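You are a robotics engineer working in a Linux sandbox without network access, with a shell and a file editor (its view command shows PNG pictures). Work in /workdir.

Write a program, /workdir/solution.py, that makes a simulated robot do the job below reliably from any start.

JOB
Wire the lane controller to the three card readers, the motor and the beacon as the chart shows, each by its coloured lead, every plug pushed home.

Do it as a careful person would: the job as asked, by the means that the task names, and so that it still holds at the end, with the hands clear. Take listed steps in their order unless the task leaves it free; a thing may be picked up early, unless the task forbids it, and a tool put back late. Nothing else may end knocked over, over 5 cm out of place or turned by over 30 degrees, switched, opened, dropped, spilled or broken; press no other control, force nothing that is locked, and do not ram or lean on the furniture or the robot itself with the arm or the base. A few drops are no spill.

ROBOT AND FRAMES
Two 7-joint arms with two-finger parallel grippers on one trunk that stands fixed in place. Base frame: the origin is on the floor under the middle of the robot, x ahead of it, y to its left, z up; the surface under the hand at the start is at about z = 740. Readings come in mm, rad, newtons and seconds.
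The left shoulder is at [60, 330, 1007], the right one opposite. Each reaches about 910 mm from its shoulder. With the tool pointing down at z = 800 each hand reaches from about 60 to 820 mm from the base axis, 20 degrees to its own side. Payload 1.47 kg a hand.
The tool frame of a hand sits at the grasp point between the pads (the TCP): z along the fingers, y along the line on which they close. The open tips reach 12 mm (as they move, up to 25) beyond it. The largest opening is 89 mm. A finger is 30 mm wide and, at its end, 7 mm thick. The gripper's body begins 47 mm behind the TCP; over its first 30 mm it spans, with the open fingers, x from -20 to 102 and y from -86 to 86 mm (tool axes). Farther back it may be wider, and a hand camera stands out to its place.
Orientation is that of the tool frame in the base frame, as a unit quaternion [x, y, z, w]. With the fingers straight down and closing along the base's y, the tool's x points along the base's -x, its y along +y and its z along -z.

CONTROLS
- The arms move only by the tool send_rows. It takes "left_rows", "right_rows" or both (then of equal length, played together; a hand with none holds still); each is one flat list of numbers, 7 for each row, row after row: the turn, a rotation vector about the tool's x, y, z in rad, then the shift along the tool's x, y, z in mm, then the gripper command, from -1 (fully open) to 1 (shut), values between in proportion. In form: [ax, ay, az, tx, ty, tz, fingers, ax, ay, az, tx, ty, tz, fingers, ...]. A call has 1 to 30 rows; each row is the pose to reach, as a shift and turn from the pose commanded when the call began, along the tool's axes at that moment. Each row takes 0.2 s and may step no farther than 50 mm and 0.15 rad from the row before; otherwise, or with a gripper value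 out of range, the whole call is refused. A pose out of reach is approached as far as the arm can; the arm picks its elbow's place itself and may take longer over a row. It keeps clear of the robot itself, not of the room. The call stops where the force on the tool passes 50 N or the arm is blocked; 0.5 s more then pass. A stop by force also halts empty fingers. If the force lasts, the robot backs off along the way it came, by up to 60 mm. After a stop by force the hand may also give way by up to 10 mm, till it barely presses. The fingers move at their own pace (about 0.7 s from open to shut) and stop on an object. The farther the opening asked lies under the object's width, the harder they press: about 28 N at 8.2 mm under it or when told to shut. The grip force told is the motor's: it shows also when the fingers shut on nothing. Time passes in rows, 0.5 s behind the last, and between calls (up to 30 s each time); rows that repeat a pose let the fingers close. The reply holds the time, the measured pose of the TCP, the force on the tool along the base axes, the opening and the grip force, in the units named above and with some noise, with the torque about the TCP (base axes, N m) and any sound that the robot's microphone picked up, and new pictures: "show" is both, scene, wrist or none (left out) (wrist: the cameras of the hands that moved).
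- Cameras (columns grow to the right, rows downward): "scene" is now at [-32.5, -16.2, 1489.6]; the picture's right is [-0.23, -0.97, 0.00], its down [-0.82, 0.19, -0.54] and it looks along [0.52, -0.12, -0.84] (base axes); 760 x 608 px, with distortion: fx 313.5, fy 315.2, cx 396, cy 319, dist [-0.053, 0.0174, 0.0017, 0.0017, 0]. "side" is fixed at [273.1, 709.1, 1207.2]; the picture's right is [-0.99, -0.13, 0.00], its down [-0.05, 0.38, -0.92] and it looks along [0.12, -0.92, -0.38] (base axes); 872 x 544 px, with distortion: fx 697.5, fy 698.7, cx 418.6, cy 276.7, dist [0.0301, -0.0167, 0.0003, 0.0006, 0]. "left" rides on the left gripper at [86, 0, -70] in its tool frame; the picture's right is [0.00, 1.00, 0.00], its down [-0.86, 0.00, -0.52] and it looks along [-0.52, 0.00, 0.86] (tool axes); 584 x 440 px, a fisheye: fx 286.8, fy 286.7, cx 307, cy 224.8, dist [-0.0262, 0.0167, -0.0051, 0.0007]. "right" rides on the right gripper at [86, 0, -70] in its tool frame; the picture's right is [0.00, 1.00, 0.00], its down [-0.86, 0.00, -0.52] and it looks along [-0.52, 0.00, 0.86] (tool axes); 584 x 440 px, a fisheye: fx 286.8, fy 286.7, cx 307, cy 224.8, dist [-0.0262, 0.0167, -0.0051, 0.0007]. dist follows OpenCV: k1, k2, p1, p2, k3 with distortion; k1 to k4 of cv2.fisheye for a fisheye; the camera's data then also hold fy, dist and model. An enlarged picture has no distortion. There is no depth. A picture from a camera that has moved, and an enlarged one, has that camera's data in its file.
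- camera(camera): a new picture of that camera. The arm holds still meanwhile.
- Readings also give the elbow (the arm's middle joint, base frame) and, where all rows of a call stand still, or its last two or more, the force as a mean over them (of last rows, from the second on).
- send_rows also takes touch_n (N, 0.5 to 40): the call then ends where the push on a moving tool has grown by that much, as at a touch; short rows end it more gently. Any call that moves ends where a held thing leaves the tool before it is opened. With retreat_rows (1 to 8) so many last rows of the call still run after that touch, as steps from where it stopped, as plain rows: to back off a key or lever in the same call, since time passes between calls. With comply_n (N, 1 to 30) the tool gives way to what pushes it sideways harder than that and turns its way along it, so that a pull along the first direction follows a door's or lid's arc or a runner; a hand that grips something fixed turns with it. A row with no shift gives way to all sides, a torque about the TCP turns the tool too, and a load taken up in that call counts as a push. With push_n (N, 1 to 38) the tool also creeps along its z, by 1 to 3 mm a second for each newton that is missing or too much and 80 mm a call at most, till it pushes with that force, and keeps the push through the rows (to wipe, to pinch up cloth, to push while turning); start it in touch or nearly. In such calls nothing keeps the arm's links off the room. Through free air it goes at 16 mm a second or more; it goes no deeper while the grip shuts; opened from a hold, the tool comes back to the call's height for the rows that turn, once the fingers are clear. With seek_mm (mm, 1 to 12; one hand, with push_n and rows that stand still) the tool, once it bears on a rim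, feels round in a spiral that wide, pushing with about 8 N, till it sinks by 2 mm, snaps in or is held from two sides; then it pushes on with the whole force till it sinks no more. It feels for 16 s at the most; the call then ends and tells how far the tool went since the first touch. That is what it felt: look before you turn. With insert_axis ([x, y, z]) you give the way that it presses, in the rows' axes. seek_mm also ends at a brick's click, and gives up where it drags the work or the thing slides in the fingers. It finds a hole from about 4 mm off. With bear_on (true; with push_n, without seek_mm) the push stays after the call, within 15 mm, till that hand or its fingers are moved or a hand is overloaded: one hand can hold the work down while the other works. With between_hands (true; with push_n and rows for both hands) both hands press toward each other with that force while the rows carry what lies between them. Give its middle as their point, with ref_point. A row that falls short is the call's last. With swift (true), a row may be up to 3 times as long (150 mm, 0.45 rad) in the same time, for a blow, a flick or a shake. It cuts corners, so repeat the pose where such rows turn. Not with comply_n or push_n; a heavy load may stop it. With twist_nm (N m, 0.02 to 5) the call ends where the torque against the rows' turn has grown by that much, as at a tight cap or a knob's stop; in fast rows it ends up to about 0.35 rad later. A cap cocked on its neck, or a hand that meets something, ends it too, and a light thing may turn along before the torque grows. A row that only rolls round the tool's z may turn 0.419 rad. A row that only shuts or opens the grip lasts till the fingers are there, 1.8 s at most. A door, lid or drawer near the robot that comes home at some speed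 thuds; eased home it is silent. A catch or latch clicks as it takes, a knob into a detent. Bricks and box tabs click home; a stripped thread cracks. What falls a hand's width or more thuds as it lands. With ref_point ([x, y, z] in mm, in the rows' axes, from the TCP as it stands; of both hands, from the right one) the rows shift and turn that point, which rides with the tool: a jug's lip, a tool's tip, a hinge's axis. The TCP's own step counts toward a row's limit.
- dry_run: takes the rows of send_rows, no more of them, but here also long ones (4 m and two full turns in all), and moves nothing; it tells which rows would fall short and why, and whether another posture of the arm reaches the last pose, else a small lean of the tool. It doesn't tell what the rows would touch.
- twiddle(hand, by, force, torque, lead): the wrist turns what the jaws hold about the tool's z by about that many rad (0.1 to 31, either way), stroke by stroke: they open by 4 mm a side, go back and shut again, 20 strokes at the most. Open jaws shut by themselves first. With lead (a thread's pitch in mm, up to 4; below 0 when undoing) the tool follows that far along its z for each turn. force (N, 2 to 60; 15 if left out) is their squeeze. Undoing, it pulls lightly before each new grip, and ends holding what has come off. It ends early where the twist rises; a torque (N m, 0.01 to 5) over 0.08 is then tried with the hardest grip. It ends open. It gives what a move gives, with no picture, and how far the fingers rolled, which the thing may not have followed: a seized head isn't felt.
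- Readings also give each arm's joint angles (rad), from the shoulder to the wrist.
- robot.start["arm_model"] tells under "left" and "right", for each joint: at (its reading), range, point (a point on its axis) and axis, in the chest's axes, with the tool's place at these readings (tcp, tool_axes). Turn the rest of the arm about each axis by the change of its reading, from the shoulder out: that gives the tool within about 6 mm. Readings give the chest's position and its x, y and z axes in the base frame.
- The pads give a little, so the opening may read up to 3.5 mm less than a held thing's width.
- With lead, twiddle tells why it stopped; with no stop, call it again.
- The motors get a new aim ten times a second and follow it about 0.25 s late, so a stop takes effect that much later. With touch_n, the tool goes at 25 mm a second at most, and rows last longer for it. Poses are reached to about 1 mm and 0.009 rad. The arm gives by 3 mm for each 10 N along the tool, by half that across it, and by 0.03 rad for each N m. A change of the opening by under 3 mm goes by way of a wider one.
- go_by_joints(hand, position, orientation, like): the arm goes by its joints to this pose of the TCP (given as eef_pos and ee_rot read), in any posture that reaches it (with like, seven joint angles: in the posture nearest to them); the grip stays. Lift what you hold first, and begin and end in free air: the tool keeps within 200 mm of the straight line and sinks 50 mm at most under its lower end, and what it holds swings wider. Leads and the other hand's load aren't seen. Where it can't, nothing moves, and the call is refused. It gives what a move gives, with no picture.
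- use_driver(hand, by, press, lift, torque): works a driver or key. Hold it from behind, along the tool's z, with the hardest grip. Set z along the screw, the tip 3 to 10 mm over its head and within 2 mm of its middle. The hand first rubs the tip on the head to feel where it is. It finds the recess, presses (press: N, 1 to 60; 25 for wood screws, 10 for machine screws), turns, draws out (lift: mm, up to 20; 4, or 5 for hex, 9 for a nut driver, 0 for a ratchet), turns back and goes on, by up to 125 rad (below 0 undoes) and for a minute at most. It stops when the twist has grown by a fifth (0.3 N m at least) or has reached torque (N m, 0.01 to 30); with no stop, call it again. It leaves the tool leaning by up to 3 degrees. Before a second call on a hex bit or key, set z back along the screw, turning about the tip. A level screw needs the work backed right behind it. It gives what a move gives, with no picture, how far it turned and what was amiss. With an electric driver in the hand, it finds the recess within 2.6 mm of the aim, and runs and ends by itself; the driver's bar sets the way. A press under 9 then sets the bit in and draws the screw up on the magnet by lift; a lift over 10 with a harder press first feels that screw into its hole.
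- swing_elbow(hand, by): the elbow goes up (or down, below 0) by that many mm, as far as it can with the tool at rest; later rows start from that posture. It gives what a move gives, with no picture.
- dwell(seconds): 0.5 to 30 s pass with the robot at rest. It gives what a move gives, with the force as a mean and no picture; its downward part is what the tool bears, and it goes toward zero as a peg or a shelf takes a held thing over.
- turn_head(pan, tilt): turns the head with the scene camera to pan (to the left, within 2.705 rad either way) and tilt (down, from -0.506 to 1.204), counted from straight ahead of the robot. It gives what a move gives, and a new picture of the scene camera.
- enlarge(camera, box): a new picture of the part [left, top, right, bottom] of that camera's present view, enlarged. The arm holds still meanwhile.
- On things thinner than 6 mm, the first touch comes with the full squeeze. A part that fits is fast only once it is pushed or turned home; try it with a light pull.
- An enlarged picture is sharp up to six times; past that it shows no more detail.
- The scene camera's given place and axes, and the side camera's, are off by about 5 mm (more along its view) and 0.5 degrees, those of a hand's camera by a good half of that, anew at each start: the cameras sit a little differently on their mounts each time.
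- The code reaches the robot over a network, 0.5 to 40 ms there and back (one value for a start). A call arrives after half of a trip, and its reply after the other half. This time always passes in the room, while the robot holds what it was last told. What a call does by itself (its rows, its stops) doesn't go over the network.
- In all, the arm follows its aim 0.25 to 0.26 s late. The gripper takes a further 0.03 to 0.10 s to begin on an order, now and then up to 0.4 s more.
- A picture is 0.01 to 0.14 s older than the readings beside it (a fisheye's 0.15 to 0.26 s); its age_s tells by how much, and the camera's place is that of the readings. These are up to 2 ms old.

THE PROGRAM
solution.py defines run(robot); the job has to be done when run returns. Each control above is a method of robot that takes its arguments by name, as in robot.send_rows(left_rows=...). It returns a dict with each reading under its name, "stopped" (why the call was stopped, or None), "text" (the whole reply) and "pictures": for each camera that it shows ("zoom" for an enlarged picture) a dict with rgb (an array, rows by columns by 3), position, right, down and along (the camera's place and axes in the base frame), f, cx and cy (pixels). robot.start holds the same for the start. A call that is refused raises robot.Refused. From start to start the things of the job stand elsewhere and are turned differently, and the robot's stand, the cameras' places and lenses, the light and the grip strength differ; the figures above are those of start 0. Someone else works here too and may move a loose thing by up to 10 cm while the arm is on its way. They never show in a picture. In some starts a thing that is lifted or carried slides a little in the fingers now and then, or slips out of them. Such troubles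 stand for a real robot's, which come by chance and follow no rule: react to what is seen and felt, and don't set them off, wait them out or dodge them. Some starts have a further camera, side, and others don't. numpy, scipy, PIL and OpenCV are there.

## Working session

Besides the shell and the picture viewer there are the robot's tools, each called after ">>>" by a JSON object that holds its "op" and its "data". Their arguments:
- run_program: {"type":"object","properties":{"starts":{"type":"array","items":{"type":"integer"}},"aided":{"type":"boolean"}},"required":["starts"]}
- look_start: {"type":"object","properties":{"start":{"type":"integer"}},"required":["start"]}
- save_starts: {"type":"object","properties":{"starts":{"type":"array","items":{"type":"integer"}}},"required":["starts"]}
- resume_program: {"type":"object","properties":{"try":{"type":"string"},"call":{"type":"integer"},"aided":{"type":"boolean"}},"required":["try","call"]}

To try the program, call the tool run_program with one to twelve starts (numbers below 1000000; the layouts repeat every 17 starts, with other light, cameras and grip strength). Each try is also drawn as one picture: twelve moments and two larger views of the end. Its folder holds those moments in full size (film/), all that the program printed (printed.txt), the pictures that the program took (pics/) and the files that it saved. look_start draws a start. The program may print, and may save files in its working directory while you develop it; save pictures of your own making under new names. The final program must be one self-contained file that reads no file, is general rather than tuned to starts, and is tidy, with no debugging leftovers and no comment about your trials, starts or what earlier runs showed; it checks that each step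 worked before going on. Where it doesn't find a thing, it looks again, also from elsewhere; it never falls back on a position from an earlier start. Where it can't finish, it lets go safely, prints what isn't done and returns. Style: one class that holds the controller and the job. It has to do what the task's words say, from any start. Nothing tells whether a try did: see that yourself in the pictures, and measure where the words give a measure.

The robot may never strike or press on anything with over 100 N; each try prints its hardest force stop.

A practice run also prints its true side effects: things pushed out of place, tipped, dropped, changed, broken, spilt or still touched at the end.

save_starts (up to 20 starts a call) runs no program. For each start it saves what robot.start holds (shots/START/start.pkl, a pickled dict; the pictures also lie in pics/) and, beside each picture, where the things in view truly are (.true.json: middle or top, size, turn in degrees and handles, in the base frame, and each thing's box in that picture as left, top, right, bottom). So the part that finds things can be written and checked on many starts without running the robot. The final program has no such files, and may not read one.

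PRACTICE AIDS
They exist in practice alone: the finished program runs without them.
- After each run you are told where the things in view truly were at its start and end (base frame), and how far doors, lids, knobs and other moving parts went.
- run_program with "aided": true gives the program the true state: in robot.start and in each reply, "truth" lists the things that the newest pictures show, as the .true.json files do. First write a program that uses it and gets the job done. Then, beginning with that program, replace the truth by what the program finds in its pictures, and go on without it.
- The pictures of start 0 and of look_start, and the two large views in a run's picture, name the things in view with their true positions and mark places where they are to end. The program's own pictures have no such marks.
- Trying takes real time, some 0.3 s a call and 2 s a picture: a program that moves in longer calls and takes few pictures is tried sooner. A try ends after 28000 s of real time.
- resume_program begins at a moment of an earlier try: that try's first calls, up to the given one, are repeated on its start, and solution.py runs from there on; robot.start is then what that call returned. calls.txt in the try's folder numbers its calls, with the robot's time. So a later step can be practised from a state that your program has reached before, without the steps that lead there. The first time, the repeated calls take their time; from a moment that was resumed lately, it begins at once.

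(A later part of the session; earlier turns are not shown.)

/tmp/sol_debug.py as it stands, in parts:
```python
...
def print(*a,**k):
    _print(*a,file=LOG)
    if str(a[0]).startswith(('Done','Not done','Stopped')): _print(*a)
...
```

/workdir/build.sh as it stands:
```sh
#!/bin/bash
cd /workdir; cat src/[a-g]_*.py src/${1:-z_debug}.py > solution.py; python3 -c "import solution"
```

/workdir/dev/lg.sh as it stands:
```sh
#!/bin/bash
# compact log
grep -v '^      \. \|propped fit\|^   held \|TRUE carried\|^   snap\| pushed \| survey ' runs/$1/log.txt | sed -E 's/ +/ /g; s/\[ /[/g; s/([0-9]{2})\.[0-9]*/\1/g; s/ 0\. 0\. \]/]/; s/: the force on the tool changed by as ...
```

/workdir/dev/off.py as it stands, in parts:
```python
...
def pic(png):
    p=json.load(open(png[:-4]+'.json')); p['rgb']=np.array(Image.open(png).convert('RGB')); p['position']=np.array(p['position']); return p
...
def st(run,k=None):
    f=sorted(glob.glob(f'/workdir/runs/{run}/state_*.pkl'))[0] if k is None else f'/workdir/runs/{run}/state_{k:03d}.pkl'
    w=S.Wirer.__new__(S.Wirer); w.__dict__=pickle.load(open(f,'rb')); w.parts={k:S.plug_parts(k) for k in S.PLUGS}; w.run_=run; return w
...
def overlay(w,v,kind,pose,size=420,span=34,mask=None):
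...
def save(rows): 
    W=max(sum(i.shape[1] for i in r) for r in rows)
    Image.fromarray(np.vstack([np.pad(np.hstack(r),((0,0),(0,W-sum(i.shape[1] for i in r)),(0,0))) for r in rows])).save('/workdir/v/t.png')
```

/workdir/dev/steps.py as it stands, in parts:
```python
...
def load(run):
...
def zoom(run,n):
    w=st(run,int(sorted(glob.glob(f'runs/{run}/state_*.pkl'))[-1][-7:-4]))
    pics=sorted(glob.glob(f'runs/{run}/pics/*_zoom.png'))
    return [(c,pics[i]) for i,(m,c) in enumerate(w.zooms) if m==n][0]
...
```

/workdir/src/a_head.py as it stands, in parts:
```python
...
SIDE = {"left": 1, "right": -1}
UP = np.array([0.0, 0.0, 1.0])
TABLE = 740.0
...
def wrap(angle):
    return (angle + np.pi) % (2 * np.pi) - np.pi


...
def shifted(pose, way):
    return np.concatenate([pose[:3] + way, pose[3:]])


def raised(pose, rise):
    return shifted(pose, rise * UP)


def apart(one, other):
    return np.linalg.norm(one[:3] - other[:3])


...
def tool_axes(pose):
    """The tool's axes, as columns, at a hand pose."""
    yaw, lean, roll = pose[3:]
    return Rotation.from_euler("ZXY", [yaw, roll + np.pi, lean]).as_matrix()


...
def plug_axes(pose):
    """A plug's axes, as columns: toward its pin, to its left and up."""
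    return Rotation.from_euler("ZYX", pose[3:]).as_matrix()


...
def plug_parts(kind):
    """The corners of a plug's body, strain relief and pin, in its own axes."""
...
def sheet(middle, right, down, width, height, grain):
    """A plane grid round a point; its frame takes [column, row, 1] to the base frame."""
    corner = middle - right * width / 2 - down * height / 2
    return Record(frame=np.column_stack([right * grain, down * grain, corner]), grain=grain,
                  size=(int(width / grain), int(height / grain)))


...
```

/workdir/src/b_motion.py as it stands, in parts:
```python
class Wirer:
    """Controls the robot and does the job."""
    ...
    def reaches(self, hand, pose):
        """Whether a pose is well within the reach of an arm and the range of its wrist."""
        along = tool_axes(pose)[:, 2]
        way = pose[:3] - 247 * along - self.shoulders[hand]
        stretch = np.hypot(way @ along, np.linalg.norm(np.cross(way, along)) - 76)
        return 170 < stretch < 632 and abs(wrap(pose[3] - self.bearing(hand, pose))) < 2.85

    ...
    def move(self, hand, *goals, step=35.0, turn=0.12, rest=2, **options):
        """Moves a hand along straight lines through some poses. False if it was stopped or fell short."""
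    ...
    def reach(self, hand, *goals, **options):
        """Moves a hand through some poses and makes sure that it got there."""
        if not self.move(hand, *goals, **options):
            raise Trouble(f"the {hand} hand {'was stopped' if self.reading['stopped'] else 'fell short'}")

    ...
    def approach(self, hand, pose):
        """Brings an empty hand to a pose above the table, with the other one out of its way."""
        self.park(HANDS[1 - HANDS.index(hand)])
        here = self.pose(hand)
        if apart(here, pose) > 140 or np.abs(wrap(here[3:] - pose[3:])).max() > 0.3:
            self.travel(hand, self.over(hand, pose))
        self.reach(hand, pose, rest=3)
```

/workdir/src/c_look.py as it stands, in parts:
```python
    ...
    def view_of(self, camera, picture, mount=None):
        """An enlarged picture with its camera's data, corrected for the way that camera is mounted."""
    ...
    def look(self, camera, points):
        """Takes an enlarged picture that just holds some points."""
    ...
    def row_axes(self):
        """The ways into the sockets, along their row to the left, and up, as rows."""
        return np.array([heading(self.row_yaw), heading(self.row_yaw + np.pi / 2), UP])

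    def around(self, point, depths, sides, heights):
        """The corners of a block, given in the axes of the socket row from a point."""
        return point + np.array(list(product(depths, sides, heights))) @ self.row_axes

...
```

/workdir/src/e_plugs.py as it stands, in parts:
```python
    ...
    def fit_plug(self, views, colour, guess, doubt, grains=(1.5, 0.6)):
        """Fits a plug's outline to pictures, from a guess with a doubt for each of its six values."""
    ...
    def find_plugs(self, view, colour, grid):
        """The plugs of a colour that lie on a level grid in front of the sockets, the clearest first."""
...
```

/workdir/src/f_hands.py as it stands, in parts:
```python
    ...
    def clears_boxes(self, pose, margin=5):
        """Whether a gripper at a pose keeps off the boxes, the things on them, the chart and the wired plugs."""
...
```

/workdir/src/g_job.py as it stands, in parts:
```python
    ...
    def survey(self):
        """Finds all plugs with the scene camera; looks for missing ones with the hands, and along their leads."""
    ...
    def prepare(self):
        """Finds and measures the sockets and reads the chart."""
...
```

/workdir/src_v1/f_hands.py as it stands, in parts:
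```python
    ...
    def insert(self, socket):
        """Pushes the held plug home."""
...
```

```bash
cd /workdir; dev/lg.sh 023_start1020 | tail -50; tail -8 runs/023_start1020/log.txt
```

```text
 #168 took 14 asked 0 21
#180 WIRE blue [396 11 747 293] fit 0.92 -> 0 left 0.26
 #187 inspected blue [395 12 747 474] fit 0.78
 #190 lowered miss [0.5 -0.6 0.3 -0.2 0.2 -0. ] [-0.3, 0.4, 1.0]
 #191 took 15 asked 0 21
 !#197 send_rows stopped in row 30 (left hand): it sank and bears again, or is held from two sides; the commanded pose is now the measured one [] [([-4.9, 0.9, 2.0], 15)]
#204 WIRE blue [359 -4. 747 275] fit 0.94 COV -> 0 left 0.26
 #209 inspected blue [359 -3.5 747 276] fit 0.92 COV fl
Setback: a lead lies across a blue plug.
#215 WIRE green [321 -145 747 262] fit 0.90 -> 2 right 0.26
 #220 inspected green [320 -145 747 261] fit 0.79
 #223 lowered miss [1.1 0.1 -0.2 -0.2 0.1 -0. ] [0.8, -0.6, 0.1]
 #224 took 15 asked 0 21
#237 WIRE green [281 -139 747 263] fit 0.89 -> 4 right 0.26
 #242 inspected green [281 -140 747 262] fit 0.82
 #245 lowered miss [-0.3 -0.2 0.4 -0.4 0.1 -0. ] [0.6, 0.8, -0.1]
 #246 took 16 asked 0 21
#259 WIRE blue [359 -4. 747 274] fit 0.97 -> 0 right 0.26
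 #264 inspected blue [358 -3.9 747 275] fit 0.92 fl
 #267 lowered miss [0.2 0.8 0.4 0.1 0.1 0.3] [0.2, -0.3, -0.3]
 #268 took 17 asked 17 0.1
 #269 took 16 asked 0 21
 !#271 send_rows stopped in row 10 (right hand): the force on the tool changed by as much as was asked; the commanded pose now lies on the row's line, as far along as [] 
Setback: the right hand was stopped.
#279 WIRE green [548 69 779 -0.] fit 0.91 IN -> 2 left 0.26
 #282 inspected green [548 71 779 -5.6] fit 0.92
 #285 lowered miss [-0.3 0. -0. -0.1 -0. -0.3] [1.1, -0.3, 0.0]
 #286 took 16 asked 0 21
#294 TOW blue [359 -3.3 747 272] fit 0.97 fl right at [348 139 743 466] grip [349 134 768 646 14 0. ] to [268 261 768 -55 14 0. ] laid [321 133 747 291] cost 295 cpu 1.5
 #300 lowered miss [0.4 0.3 0.5 -0.2 -0.1 0.2] [0.7, 0.0, -0.2]
 #301 took 2.6 asked 0 21
#309 WIRE blue [489 182 747 224] fit 0.91 -> 0 left 0.1
Setback: a blue plug doesn't lie on the table.
#322 WIRE blue [341 142 747 311] fit 0.92 -> 0 left 0.1
 #327 inspected blue [341 142 747 310] fit 0.92
 #330 lowered miss [0.9 -0.4 0.2 0.2 -0. -0. ] [-0.2, -0.4, -0.5]
 #331 took 15 asked 0 22
#343 WIRE blue [481 192 747 206] fit 0.88 -> 5 left 0.26
 #348 inspected blue [480 191 747 207] fit 0.89 fl
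 #351 lowered miss [-0.7 0.3 -0.4 0.4 -0.3 0.3] [0.1, -1.7, 1.3]
 #352 took 20 asked 17 7.5
Setback: a lead lies against a blue plug.
#358 WIRE blue [471 186 747 184] fit 0.91 fl -> 5 left 0.1
Setback: a blue plug doesn't lie on the table.
#371 WIRE blue [471 186 747 184] fit 0.91 fl -> 5 left 0.1
 #376 inspected blue [471 185 747 184] fit 0.91 fl
 #379 lowered miss [0.6 0.5 1.3 0.] [1.0, -0.5, 3.8]
 #380 took 21 asked 17 8.3
Setback: a lead lies against a blue plug.
Not done: these leads aren't wired: blue.
   propped fit blue [471.8 185.5 747.4 184.1   2.9   0. ] fit 0.91
   #376 t751 inspected blue [471.8 185.5 747.  184.1   0.    0. ] fit 0.91 fl
   #379 t756 lowered miss [0.6 0.5 1.3 0.  0.  0. ] [1.0, -0.5, 3.8]
   #380 t758 took 21.5 asked 17.0 8.3
Setback: a lead lies against a blue plug.
#386 t765 survey wired 1111101111
      . blue [473.4 187.  747.  178.2   0.    0. ] fit 0.81 fl
Not done: these leads aren't wired: blue.
```

```bash
cd /workdir && rm -f v/t.png; python3 dev/steps.py 023_start1020 10 19
```

```text
(no output)
```

View /workdir/v/t.png

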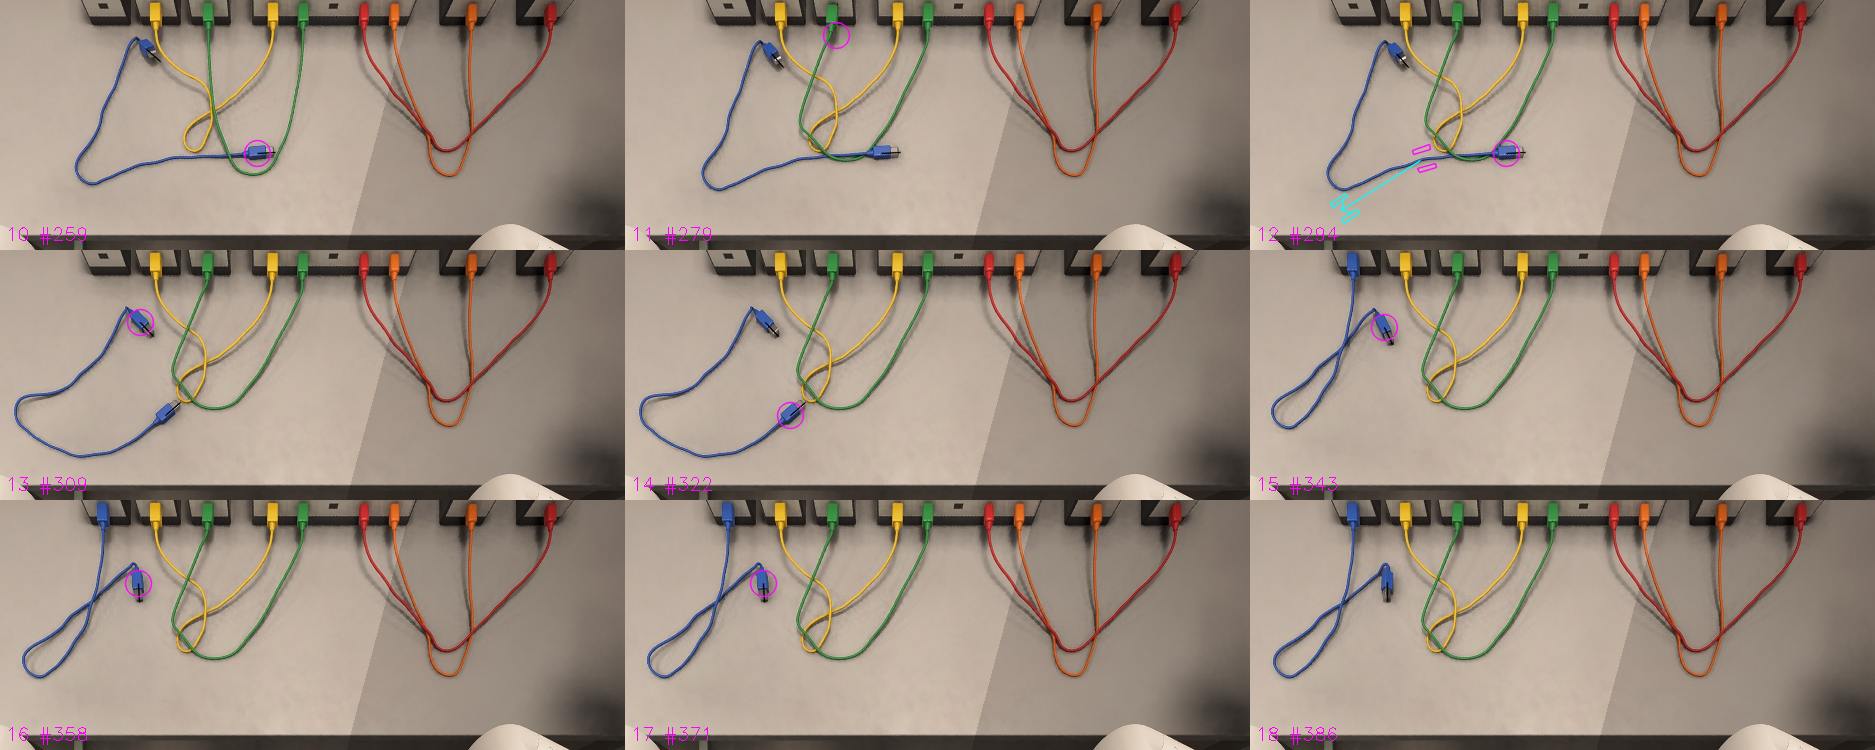

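```bash
cd /workdir && sed -n '/^#180/,/^#215/p' runs/023_start1020/log.txt; dev/lg.sh 023_start1016 | tail -40;  tail -5 runs/023_start1016/log.txt
```

```text
#180 t353 survey wired 0101001111
      . green [ 321.2 -145.8  747.   262.6    0.     0. ] fit 0.90
      . green [ 281.8 -140.   747.   262.9    0.     0. ] fit 0.89
      . blue [359.5  -4.6 747.  292.1   0.    0. ] fit 0.96 COV fl
      . blue [396.1  11.3 747.  293.9   0.    0. ] fit 0.92
#180 t353 WIRE blue [396.1  11.3 747.  293.9   0.    0. ] fit 0.92 -> 0 left 0.26
   propped fit blue [395.1  12.6 750.  474.    7.5   0. ] fit 0.78
   #187 t367 inspected blue [395.1  12.6 747.  474.    0.    0. ] fit 0.78
   #190 t372 lowered miss [ 0.5 -0.6  0.3 -0.2  0.2 -0. ] [-0.3, 0.4, 1.0]
   #191 t374 took 15.9 asked 0 21.9
   held [ 3.8 -0.3  0.  -0.2 -3.6  0. ] fit 0.76
   !#197 send_rows stopped in row 30 (left hand): it sank and bears again, or is held from two sides; the commanded pose is now the measured one [] [([-4.9, 0.9, 2.0], 15.9)] ['the left tool went since the first touch: [6.7, 0.4, 2.9]']
   #198 t401 pushed [ 1.2 -0.3  0.7  1.4  3.9  0. ]
#204 t409 survey wired 0101001111
      . green [ 321.2 -145.8  747.   262.8    0.     0. ] fit 0.90
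      . green [ 281.8 -140.   747.   262.8    0.     0. ] fit 0.89
      . blue [359.2  -4.  747.  275.1   0.    0. ] fit 0.94 COV
      . blue [527.1 173.  747.  226.9   0.    0. ] fit 0.68 fl
#204 t409 WIRE blue [359.2  -4.  747.  275.1   0.    0. ] fit 0.94 COV -> 0 left 0.26
   propped fit blue [359.6  -3.5 746.2 276.2   2.5   0. ] fit 0.92
   #209 t418 inspected blue [359.6  -3.5 747.  276.2   0.    0. ] fit 0.92 COV fl
Setback: a lead lies across a blue plug.
#215 t424 survey wired 0101001111
 #104 took 14 asked 0 28
#117 TOW orange [579 -208 747 93] fit 0.88 right at [564 -374 743 263] grip [562 -375 769 400 31 0. ] to [401 -414 769 42 31 0. ] laid [525 -297 747 51] cost 333 cpu 1.8
 #123 lowered miss [-0.3 -0.6 0.3 -0. -0.3 0.1] [-0.2, 0.8, 0.3]
 #124 took 2.8 asked 0 27
#132 WIRE orange [545 -283 747 60] fit 0.89 -> 7 right 0.26
 #137 inspected orange [546 -283 747 61] fit 0.91
 #140 lowered miss [0.5 0.6 -0.1 0.1 -0.4 -0.1] [-0.2, 0.5, 0.0]
 #141 took 13 asked 0 27
#153 WIRE blue [436 -12 747 247] fit 0.95 -> 0 left 0.26
 #158 inspected blue [436 -12 747 249] fit 0.92
 #161 lowered miss [0.5 -0.2 0.1 -0.3 0.3 0.1] [0.0, -0.5, 0.7]
 #162 took 15 asked 0 27
#175 WIRE blue [399 2.8 747 249] fit 0.92 -> 5 right 0.26
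 #180 inspected blue [398 2. 747 248] fit 0.92
 #183 lowered miss [-0.4 -0. -0. -0. -0. 0. ] [0.4, -0.5, 0.1]
 #184 took 16 asked 0 27
#197 WIRE green [350 -97 747 275] fit 0.87 -> 2 right 0.26
 #202 inspected green [350 -98 747 274] fit 0.90
 #205 lowered miss [-0.2 0.2 0.1 -0.4 -0.1 -0.3] [-0.1, -0.5, -0.5]
 #206 took 15 asked 0 27
#219 WIRE green [312 -100 747 266] fit 0.84 -> 4 right 0.26
 #224 inspected green [311 -102 747 264] fit 0.74
 #227 lowered miss [-0.2 0. -0.4 0.2 -0. 0.3] [1.3, -0.2, -0.8]
 #228 took 15 asked 0 27
#241 WIRE red [386 -221 747 70] fit 0.89 fl -> 9 right 0.1
 #246 inspected red [387 -221 747 70] fit 0.91 fl
 #249 lowered miss [0. 0.3 0.6 0.1 0. 0.1] [-0.5, 0.4, -0.2]
 #250 took 14 asked 15 0.0
 #251 took 14 asked 0 27
#264 WIRE red [424 -234 747 65] fit 0.92 COV fl -> 6 right 0.1
 #269 inspected red [424 -234 747 65] fit 0.92 COV fl
Setback: a lead lies across a red plug.
#275 TOW red [424 -234 747 65] fit 0.92 COV fl right at [402 -314 743 272] grip [403 -319 768 272 14 0. ] to [350 -411 768 -97 14 0. ] laid [386 -330 747 55] cost 182 cpu
 #281 lowered miss [-0.4 0.3 0.6 -0.3 -0. -0.1] [0.2, 0.3, 0.2]
 #282 took 2.7 asked 0 27
#290 WIRE red [353 -321 747 122] fit 0.90 -> 6 right 0.26
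 #295 inspected red [353 -321 747 122] fit 0.91
 #298 lowered miss [0.3 0.1 0.9 -0.1 -0. -0.1] [-0.3, -0.6, 0.5]
 #299 took 13 asked 0 28
Not done: these leads aren't wired: yellow.
   snap stopped in row 30  [': [5.5, -0.8, 0.5]']
   #306 t599 pushed [0.4 0.2 0.2 0.5 1.2 0. ]
#312 t605 survey wired 1110111111
      . yellow [599.5 -13.9 747.  280.6   0.    0. ] fit 0.82 fl
Not done: these leads aren't wired: yellow.
```

```bash
cd /workdir && grep -n 'blue' runs/023_start1019/log.txt | grep -v '      \. ' | head -24 | cut -c1-150; cat > dev/t_flip.py <<'EOF'
"""python3 dev/t_flip.py RUN call colour x y : hand view with masks"""
import sys; sys.path.insert(0,'dev')
from steps import *
rows=[]
for a in sys.argv[1:]:
    run,n,colour,x,y=a.split(':'); n=int(n)
    w=load(run)[0][1]; last=st(run,int(sorted(glob.glob(f'runs/{run}/state_*.pkl'))[-1][-7:-4]))
    row=[]
    for m in [m for m,c in last.zooms if c!='scene' and m<=n][-2:]:
        c,p=zoom(run,m); v=w.view_of(c,pic(p)); place=np.array([float(x),float(y),747.])
        found=w.find_plugs(v,colour,S.sheet(place,*w.row_axes[:2],140,140,0.7))
        s=min(found,key=lambda o:S.apart(o.pose,place))
        other=w.fit_plug([v],colour,s.pose+[0,0,0,np.pi,0,0],S.LYING)
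        print(run,m,s.pose,s.fit,other.pose,other.fit)
        row+=[overlay(w,v,s.kind,s.pose),overlay(w,v,s.kind,s.pose,mask=colour)]
    rows.append(row)
save(rows)
EOF
rm -f v/t.png; python3 dev/t_flip.py 023_start1020:187:blue:396:11
```

```text
47:#96 t166 WIRE blue [549.7  65.5 747.  268.9   0.    0. ] fit 0.96 -> 0 left 0.26
48:   propped fit blue [550.3  67.7 748.1 448.8   7.3   0. ] fit 0.76
49:   #103 t182 inspected blue [550.3  67.7 747.  448.8   0.    0. ] fit 0.76
55:Setback: the blue plug didn't snap home.
125:#213 t431 WIRE blue [524.8  13.2 747.  260.4   0.    0. ] fit 0.92 -> 0 left 0.26
126:   propped fit blue [525.1  13.1 746.6 260.    3.2   0. ] fit 0.92
127:   #218 t439 inspected blue [525.1  13.1 747.  260.    0.    0. ] fit 0.92
137:#235 t480 WIRE blue [553.4  68.8 747.  218.1   0.    0. ] fit 0.87 -> 5 left 0.26
138:   propped fit blue [551.3  69.4 752.4 220.5  10.6   0. ] fit 0.78
139:   #240 t489 inspected blue [551.3  69.4 752.4 220.5  10.6   0. ] fit 0.78 fl
143:Setback: the left hand didn't get hold of a blue plug.
159:#266 t543 WIRE blue [549.5  68.2 747.  220.1   0.    0. ] fit 0.85 -> 5 left 0.26
160:   propped fit blue [547.8  68.2 752.5 220.6   9.7   0. ] fit 0.78
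161:   #271 t552 inspected blue [547.8  68.2 752.5 220.6   9.7   0. ] fit 0.78 fl
165:Setback: the left hand didn't get hold of a blue plug.
181:#297 t604 WIRE blue [540.3  60.3 747.  218.8   0.    0. ] fit 0.81 fl -> 5 left 0.1
182:   propped fit blue [538.9  59.7 751.2 218.9  10.    0. ] fit 0.80
183:   #302 t613 inspected blue [538.9  59.7 751.2 218.9  10.    0. ] fit 0.80 fl
187:Setback: the left hand didn't get hold of a blue plug.
192:#313 t627 WIRE blue [541.6  59.6 747.  219.1   0.    0. ] fit 0.81 fl -> 5 left 0.1
193:   propped fit blue [540.1  59.1 751.2 219.5  10.1   0. ] fit 0.81
194:   #318 t636 inspected blue [540.1  59.1 751.2 219.5  10.1   0. ] fit 0.81 fl
198:Setback: the left hand didn't get hold of a blue plug.
224:#373 t741 WIRE blue [544.7  56.9 747.  214.4   0.    0. ] fit 0.77 COV fl -> 5 left 0.1
023_start1020 183 [396.41  10.63 747.     5.12   0.     0.  ] 0.8945200548153274 [396.11  11.34 747.     8.26   0.     0.  ] 0.9079804547120138
023_start1020 187 [395.48  10.78 747.     5.12   0.     0.  ] 0.8899885481193596 [394.34  13.37 747.     8.27   0.     0.  ] 0.7846778881516558
```

View /workdir/v/t.png

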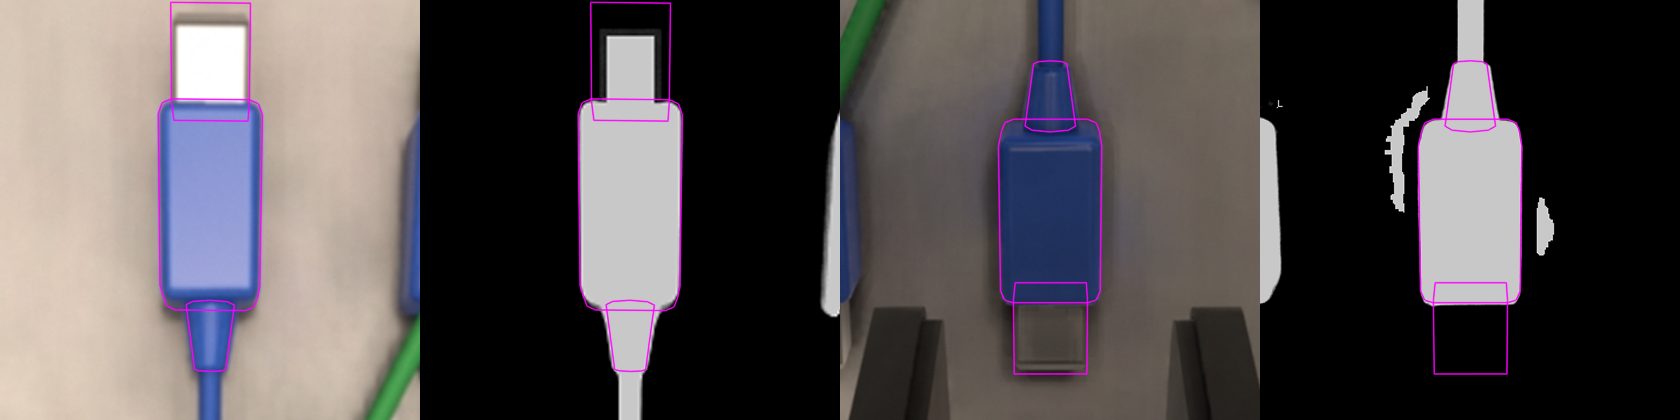

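```bash
cd /workdir && dev/lg.sh 023_start1016 | head -24; rm -f v/t.png; python3 dev/steps.py 023_start1016 0,1,2,3,4,5,8,11,13
```

```text
 #41 go_by_joints REFUSED it found no way there; nothing moved
 #43 go_by_joints REFUSED it found no way there; nothing moved
 #47 go_by_joints REFUSED it found no way there; nothing moved
#59 TOW yellow [559 -21 747 278] fit 0.92 fl left at [545 61 743 463 ] grip [547 56 768 643 14 0. ] to [484 140 768 -56 14 0. ] laid [522 71 747 298] cost 170 cpu 2.2
 #65 lowered miss [0.2 -0.4 0.3 -0.1 0.1 0.2] [-0.1, -0.2, -0.3]
 #66 took 2.7 asked 0 28
#74 WIRE yellow [519 67 747 301] fit 0.92 -> 1 left 0.26
 #79 inspected yellow [519 67 747 300] fit 0.93
 #82 lowered miss [-0.3 -0.4 -0.8 0. 0.3 -0.2] [0.0, 0.5, -0.2]
 #83 took 16 asked 0 28
#95 WIRE orange [540 -214 747 101] fit 0.93 -> 8 right 0.26
 #100 inspected orange [540 -215 747 101] fit 0.91
 #103 lowered miss [-0.1 0.4 -0. 0.1 -0. -0.1] [0.3, 0.8, -0.4]
 #104 took 14 asked 0 28
#117 TOW orange [579 -208 747 93] fit 0.88 right at [564 -374 743 263] grip [562 -375 769 400 31 0. ] to [401 -414 769 42 31 0. ] laid [525 -297 747 51] cost 333 cpu 1.8
 #123 lowered miss [-0.3 -0.6 0.3 -0. -0.3 0.1] [-0.2, 0.8, 0.3]
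 #124 took 2.8 asked 0 27
#132 WIRE orange [545 -283 747 60] fit 0.89 -> 7 right 0.26
 #137 inspected orange [546 -283 747 61] fit 0.91
 #140 lowered miss [0.5 0.6 -0.1 0.1 -0.4 -0.1] [-0.2, 0.5, 0.0]
 #141 took 13 asked 0 27
#153 WIRE blue [436 -12 747 247] fit 0.95 -> 0 left 0.26
 #158 inspected blue [436 -12 747 249] fit 0.92
 #161 lowered miss [0.5 -0.2 0.1 -0.3 0.3 0.1] [0.0, -0.5, 0.7]
```

View /workdir/v/t.png

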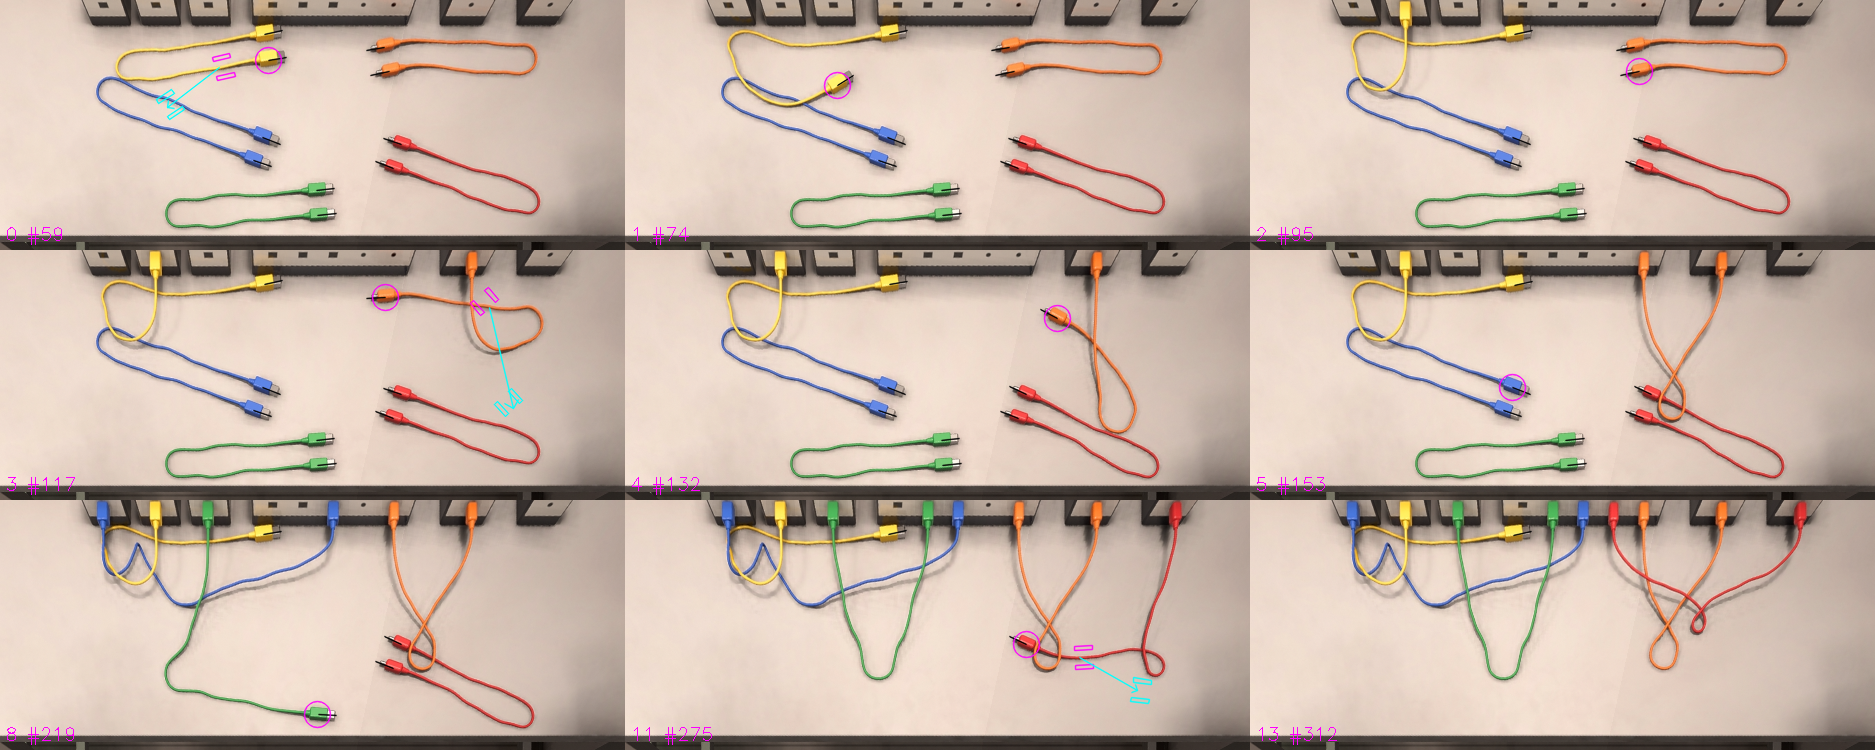

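```bash
cd /workdir && cat > src/z_exp.py <<'EOF'


np.set_printoptions(precision=1,suppress=True,linewidth=220)
def run(robot):
    w=Wirer(robot); w.prepare()
    def say(t,h): r=w.reading; print('   ',t,w.pose(h)[:3],'w',r[h+'_width'],'F',r[h+'_force'],r['stopped'] and r['stopped'][:30])
    def nearest(plugs,colour): return max((p for p in plugs if p.colour==colour),key=lambda p:p.pose[0])
    plugs=w.survey()
    for colour,h,tilt,press,way,turn,pick in (('orange','right',0,1.0,(-50,0),0,min),('orange','right',0.6,1.0,(-50,0),0,max),('yellow','left',0,1.0,(-60,0),0,min),('yellow','left',0.6,1.0,(-50,0),0,max),
                                   ('red','right',0,0.3,(20,50),-0.6,max),('blue','left',0,0.3,(0,-60),0.6,max),('green','left',0.6,0.3,(0,-50),0,max),('red','right',0.6,0.3,(-40,0),0,min)):
        plug=pick((p for p in plugs if p.colour==colour),key=lambda p:p.pose[0])
        yaw=plug.pose[3]; roll=tilt*np.sign(np.sin(yaw))*-1
        axes=tool_axes([0,0,0,yaw,0,roll])
        if axes[0,2]<-0.01: roll=-roll; axes=tool_axes([0,0,0,yaw,0,roll])
        edge=np.array([0,-7*np.sign(axes[2,1])*(tilt>0),25.0])
        pose=np.array([*(plug.pose[:3]+7*UP-axes@edge),yaw,0,roll])
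        print(colour,tilt,press,way,turn,'plug',plug.pose[:3],np.degrees(yaw),'pose',pose,w.reaches(h,pose),w.clears_boxes(pose,0))
        w.opening[h]=0
        try:
            w.approach(h,raised(pose,100)); w.reach(h,raised(pose,10))
            w.move(h,raised(pose,-3),step=1.5,touch_n=2); say('down',h)
            here=raised(w.pose(h),-press)
            w.move(h,here,rest=3); say('pressed',h)
            for k in (0.5,1):
                w.move(h,here+k*np.array([*way,0,turn,0,0]),step=6,rest=1); say('dragged',h)
            w.move(h,raised(w.pose(h),30),step=8)
        except Trouble as e: print(e)
        plugs=w.survey()
        new=min((p for p in plugs if p.colour==colour),key=lambda p:apart(p.pose,plug.pose+[*way,0,0,0,0]))
        print('   moved',new.pose[:3]-plug.pose[:3],np.degrees(wrap(new.pose[3]-plug.pose[3])).round(),'fit %.2f'%new.fit)
EOF
./build.sh z_exp
```

```text
(no output)
```

>>> {"op": "run_program", "data": {"starts": [1016]}}

```text
start 1016: the program ran to its end; ended at 272 s after 155 calls; force stops 0; side effects: none; picture: runs/024_start1016/film.png
truly, at the start (base frame, mm): yellow lead middle [560.0, 117.0, 743.0]; yellow plug middle [560.0, -23.0, 747.0], turned -172.0 degrees; yellow plug middle [599.0, -17.0, 747.0], turned -172.0 degrees; green lead middle [321.0, 36.0, 743.0]; green plug middle [311.0, -103.0, 747.0], turned -176.0 degrees; green plug middle [351.0, -100.0, 747.0], turned -176.0 degrees; blue lead middle [472.0, 138.0, 743.0]; blue plug middle [398.0, 0.0, 747.0], turned 159.0 degrees; blue plug middle [436.0, -14.0, 747.0], turned 159.0 degrees; red lead middle [362.0, -356.0, 743.0]; red plug middle [387.0, -221.0, 747.0], turned -19.0 degrees; red plug middle [425.0, -234.0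, 747.0], turned -19.0 degrees; orange lead middle [566.0, -346.0, 743.0]; orange plug middle [541.0, -216.0, 747.0], turned 12.0 degrees; orange plug middle [580.0, -207.0, 747.0], turned 12.0 degrees
truly, at the end (base frame, mm): yellow lead middle [558.0, 117.0, 743.0]; yellow plug middle [551.0, -23.0, 747.0], turned -174.0 degrees; yellow plug middle [590.0, -17.0, 747.0], turned -176.0 degrees; green lead middle [328.0, 28.0, 743.0]; green plug middle [311.0, -103.0, 747.0], turned -176.0 degrees; green plug middle [354.0, -116.0, 747.0], turned -176.0 degrees; blue lead middle [470.0, 135.0, 743.0]; blue plug middle [398.0, 0.0, 747.0], turned 159.0 degrees; blue plug middle [436.0, -22.0, 747.0], turned 162.0 degrees; red lead middle [364.0, -352.0, 743.0]; red plug middle [386.0, -221.0, 747.0], turned -19.0 degrees; red plug middle [427.0, -226.0, 747.0], turned -22.0 degrees; orange lead middle [563.0, -346.0, 743.0]; orange plug middle [529.0, -215.0, 747.0], turned 15.0 degrees; orange plug middle [573.0, -207.0, 747.0], turned 13.0 degrees
ose [558.6 -21.7 779.    4.9   0.    0. ] True True
    down [559.9 -20.2 778.2] w 0.1 F [-0.7, -0.7, 0.5] stopped in row 10 (left hand):
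    pressed [560.2 -20.5 778.2] w 0.1 F [-0.3, 0.7, 2.2] None
    dragged [528.8 -20.5 776.7] w 0.1 F [0.5, 0.3, -0.1] None
    dragged [499.9 -19.5 777.5] w 0.1 F [-1.2, 0.4, 0.6] None
   moved [-6.4 -0.6  0. ] -3.0 fit 0.92
yellow 0.6 1.0 (-50, 0) 0 plug [599.7 -16.1 747. ] 281.05847360073045 pose [591.6 -17.7 778.6   4.9   0.    0.6] True False
    down [593.4 -16.3 777.1] w 0.1 F [0.1, 0.5, -0.6] None
    pressed [593.  -16.8 776.5] w 0.1 F [0.2, -0.6, 2.6] None
    dragged [568.  -17.3 775.6] w 0.1 F [-1.0, 0.2, 3.0] None
    dragged [544.  -13.9 776.5] w 0.1 F [2.1, -0.6, 1.5] None
   moved [-49.5  -6.1   0. ] -6.0 fit 0.93
red 0 0.3 (20, 50) -0.6 plug [ 424.1 -234.3  747. ] 70.3278873878789 pose [ 424.1 -234.3  779.     1.2    0.    -0. ] True True
    down [ 424.3 -233.1  778.4] w 0.0 F [-0.8, 0.5, 0.9] stopped in row 9 (right hand):
    pressed [ 424.5 -233.   778.3] w 0.0 F [-1.3, -0.2, 2.0] None
    dragged [ 433.3 -208.1  778.3] w 0.0 F [-0.3, -2.1, 3.7] None
    dragged [ 444.9 -183.   777.2] w 0.0 F [-0.5, -0.4, 0.3] None
   moved [2.2 8.2 0. ] -3.0 fit 0.90
blue 0 0.3 (0, -60) 0.6 plug [435.9 -12.6 747. ] 249.52270324525728 pose [435.9 -12.6 779.    4.4   0.    0. ] True True
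    down [436.7 -12.5 778.4] w 0.1 F [1.1, 0.1, 1.0] stopped in row 10 (left hand):
    pressed [436.7 -12.7 778.4] w 0.1 F [0.3, -0.1, -0.7] None
    dragged [436.8 -42.8 778.4] w 0.1 F [-1.4, 1.8, 3.7] None
    dragged [436.4 -73.2 777.6] w 0.1 F [-0.3, -0.1, -0.7] None
   moved [-0.2 -8.5  0. ] 2.0 fit 0.96
green 0.6 0.3 (0, -50) 0 plug [350.2 -97.9 747. ] 275.9051934026446 pose [341.9 -98.7 778.6   4.8   0.    0.6] True True
    down [341.8 -98.3 776.7] w 0.1 F [-0.2, 0.1, 0.9] None
    pressed [341.9 -98.4 776.5] w 0.1 F [0.4, 1.2, 2.2] None
    dragged [ 341.3 -122.4  776.5] w 0.1 F [-0.3, 3.2, 5.1] None
    dragged [ 342.1 -149.4  775.8] w 0.1 F [-0.7, 0.0, -0.6] None
   moved [  3.5 -16.3   0. ] 0.0 fit 0.86
red 0.6 0.3 (-40, 0) 0 plug [ 386.2 -221.4  747. ] 70.17125341814375 pose [ 378.4 -218.6  778.6    1.2    0.    -0.6] True True
    down [ 379.2 -218.2  776.8] w 0.0 F [-0.2, 0.2, 0.8] None
    pressed [ 379.2 -218.2  776.8] w 0.0 F [0.5, 0.1, 0.5] None
    dragged [ 358.7 -218.1  775.3] w 0.0 F [0.1, -0.5, -0.1] None
    dragged [ 341.1 -218.6  777. ] w 0.0 F [0.7, -0.3, -0.5] None
   moved [-0.8  0.2  0. ] -0.0 fit 0.90
```

```bash
cd /workdir && cat > src/z_exp.py <<'EOF'


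np.set_printoptions(precision=1,suppress=True,linewidth=220)
def run(robot):
    w=Wirer(robot); w.prepare()
    def say(t,h): r=w.reading; print('   ',t,w.pose(h)[:3],'w',r[h+'_width'],'F',r[h+'_force'],r['stopped'] and r['stopped'][:30])
    plugs=w.survey()
    for colour,h,tilt,pick in (('orange','right',0.6,min),('orange','right',0.6,max),('yellow','left',0.6,min),('yellow','left',0.6,max)):
        plug=pick((p for p in plugs if p.colour==colour),key=lambda p:p.pose[0])
        sign=-SIDE[h]
        yaw=w.row_yaw+sign*np.pi/2; roll=-sign*tilt
        axes=tool_axes([0,0,0,yaw,0,roll])
        corners=plug.pose[:3]+np.vstack(plug_parts(plug.kind))@plug_axes(plug.pose).T
        depth=min(w.depth(corners).max()+3,-11)
        tip=plug.pose[:3]+(depth-w.depth(plug.pose[:3]))*w.row_axes[0]; tip[2]=TABLE+5
        edge=np.array([0,-4.7*np.sign(axes[2,1]),24.3])
        pose=np.array([*(tip-axes@edge),yaw,0,roll])
        print(colour,'plug',plug.pose[:3],np.degrees(plug.pose[3]).round(),'depth',depth.round() if depth!=-11 else depth,'pose',pose,w.reaches(h,pose))
        w.opening[h]=0
        try:
            w.approach(h,shifted(pose,[-40,0,110])); w.reach(h,shifted(pose,[-10,0,40]),raised(pose,17),step=15)
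            w.move(h,pose,step=2,touch_n=2); say('down',h)
            w.look('side' if 'side' in w.lenses else 'scene',w.around(tip,[-50,20],[-20,20],[-10,50]))
            here=raised(w.pose(h),0.3)
            for k in (0.5,1):
                w.move(h,here+k*np.array([-60,0,0,0,0,0]),step=6,rest=1); say('dragged',h)
            w.move(h,raised(w.pose(h),30),step=8)
        except Trouble as e: print(e)
        plugs=w.survey()
        print('   now',[(p.pose[:2].round(),np.degrees(p.pose[3]).round()) for p in plugs if p.colour==colour])
EOF
./build.sh z_exp
```

```text
(no output)
```

>>> {"op": "run_program", "data": {"starts": [1016,1015]}}

```text
start 1016: the program crashed; ended at 101 s after 64 calls; force stops 0; side effects: wire orange a is still touched; picture: runs/025_start1016/film.png
truly, at the start (base frame, mm): yellow lead middle [560.0, 117.0, 743.0]; yellow plug middle [560.0, -23.0, 747.0], turned -172.0 degrees; yellow plug middle [599.0, -17.0, 747.0], turned -172.0 degrees; green lead middle [321.0, 36.0, 743.0]; green plug middle [311.0, -103.0, 747.0], turned -176.0 degrees; green plug middle [351.0, -100.0, 747.0], turned -176.0 degrees; blue lead middle [472.0, 138.0, 743.0]; blue plug middle [398.0, 0.0, 747.0], turned 159.0 degrees; blue plug middle [436.0, -14.0, 747.0], turned 159.0 degrees; red lead middle [362.0, -356.0, 743.0]; red plug middle [387.0, -221.0, 747.0], turned -19.0 degrees; red plug middle [425.0, -234.0, 747.0], turned -19.0 degrees; orange lead middle [566.0, -346.0, 743.0]; orange plug middle [541.0, -216.0, 747.0], turned 12.0 degrees; orange plug middle [580.0, -207.0, 747.0], turned 12.0 degrees
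truly, at the end (base frame, mm): yellow lead middle [560.0, 117.0, 743.0]; yellow plug middle [560.0, -23.0, 747.0], turned -172.0 degrees; yellow plug middle [599.0, -17.0, 747.0], turned -172.0 degrees; green lead middle [321.0, 36.0, 743.0]; green plug middle [311.0, -103.0, 747.0], turned -176.0 degrees; green plug middle [351.0, -100.0, 747.0], turned -176.0 degrees; blue lead middle [472.0, 138.0, 743.0]; blue plug middle [398.0, 0.0, 747.0], turned 159.0 degrees; blue plug middle [436.0, -14.0, 747.0], turned 159.0 degrees; red lead middle [362.0, -356.0, 743.0]; red plug middle [387.0, -221.0, 747.0], turned -19.0 degrees; red plug middle [425.0, -234.0, 747.0], turned -19.0 degrees; orange lead middle [566.0, -346.0, 743.0]; orange plug middle [541.0, -216.0, 747.0], turned 12.0 degrees; orange plug middle [580.0, -207.0, 747.0], turned 12.0 degrees
orange plug [ 540.7 -215.   747. ] 102.0 depth -62.0 pose [ 542.8 -215.   767.7    1.6    0.    -0.6] True
    down [ 542.9 -215.2  776.3] w 0.0 F [-0.9, -0.2, 0.7] stopped in row 7 (right hand):
Traceback (most recent call last):
  File "solution.py", line 1192, in run
    w.look('side' if 'side' in w.lenses else 'scene',w.around(tip,[-50,20],[-20,20],[-10,50]))
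    ~~~~~~^^^^^^^^^^^^^^^^^^^^^^^^^^^^^^^^^^^^^^^^^^^^^^^^^^^^^^^^^^^^^^^^^^^^^^^^^^^^^^^^^^^^
  File "solution.py", line 401, in look
    return self.view_of(camera, reply["pictures"]["zoom"])
           ~~~~~~~~~~~~^^^^^^^^^^^^^^^^^^^^^^^^^^^^^^^^^^^
  File "solution.py", line 377, in view_of
    mount = self.mounts[camera] if mount is None else mount
            ~~~~~~~~~~~^^^^^^^^
KeyError: 'side'

start 1015: the program crashed; ended at 97 s after 57 calls; force stops 0; side effects: none; picture: runs/025_start1015/film.png
truly, at the start (base frame, mm): yellow lead middle [624.0, 260.0, 743.0]; yellow plug middle [662.0, 126.0, 747.0], turned -156.0 degrees; yellow plug middle [698.0, 142.0, 747.0], turned -156.0 degrees; green lead middle [471.0, 200.0, 744.0]; green plug middle [424.0, 70.0, 747.0], turned 167.0 degrees; green plug middle [462.0, 61.0, 747.0], turned 167.0 degrees; blue lead middle [442.0, 295.0, 744.0]; blue plug middle [503.0, 156.0, 747.0], turned -150.0 degrees; blue plug middle [539.0, 168.0, 747.0], turned -149.0 degrees; red lead middle [511.0, -146.0, 743.0]; red plug middle [435.0, -32.0, 747.0], turned 25.0 degrees; red plug middle [471.0, -15.0, 747.0], turned 25.0 degrees; orange lead middle [623.0, -246.0, 743.0]; orange plug middle [581.0, -115.0, 747.0], turned 9.0 degrees; orange plug middle [621.0, -109.0, 747.0], turned 9.0 degrees
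truly, at the end (base frame, mm): yellow lead middle [624.0, 260.0, 743.0]; yellow plug middle [662.0, 126.0, 747.0], turned -156.0 degrees; yellow plug middle [698.0, 142.0, 747.0], turned -156.0 degrees; green lead middle [471.0, 200.0, 744.0]; green plug middle [424.0, 70.0, 747.0], turned 167.0 degrees; green plug middle [462.0, 61.0, 747.0], turned 167.0 degrees; blue lead middle [442.0, 295.0, 744.0]; blue plug middle [503.0, 156.0, 747.0], turned -150.0 degrees; blue plug middle [539.0, 168.0, 747.0], turned -149.0 degrees; red lead middle [511.0, -146.0, 743.0]; red plug middle [435.0, -32.0, 747.0], turned 25.0 degrees; red plug middle [471.0, -15.0, 747.0], turned 25.0 degrees; orange lead middle [623.0, -246.0, 743.0]; orange plug middle [581.0, -115.0, 747.0], turned 9.0 degrees; orange plug middle [621.0, -109.0, 747.0], turned 9.0 degrees
orange plug [ 581.1 -116.   747. ] 98.0 depth -122.0 pose [ 582.6 -116.   767.7    1.6    0.    -0.6] True
    down [ 583.8 -117.1  775.3] w 0.0 F [0.3, -0.7, 0.5] stopped in row 8 (right hand):
Traceback (most recent call last):
  File "solution.py", line 1192, in run
    w.look('side' if 'side' in w.lenses else 'scene',w.around(tip,[-50,20],[-20,20],[-10,50]))
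    ~~~~~~^^^^^^^^^^^^^^^^^^^^^^^^^^^^^^^^^^^^^^^^^^^^^^^^^^^^^^^^^^^^^^^^^^^^^^^^^^^^^^^^^^^^
  File "solution.py", line 401, in look
    return self.view_of(camera, reply["pictures"]["zoom"])
           ~~~~~~~~~~~~^^^^^^^^^^^^^^^^^^^^^^^^^^^^^^^^^^^
  File "solution.py", line 377, in view_of
    mount = self.mounts[camera] if mount is None else mount
            ~~~~~~~~~~~^^^^^^^^
KeyError: 'side'
```

```bash
cd /workdir && sed -i "s/    w=Wirer(robot); w.prepare()/    w=Wirer(robot); w.prepare(); w.mounts['side']=np.zeros(6)/" src/z_exp.py && ./build.sh z_exp
```

```text
(no output)
```

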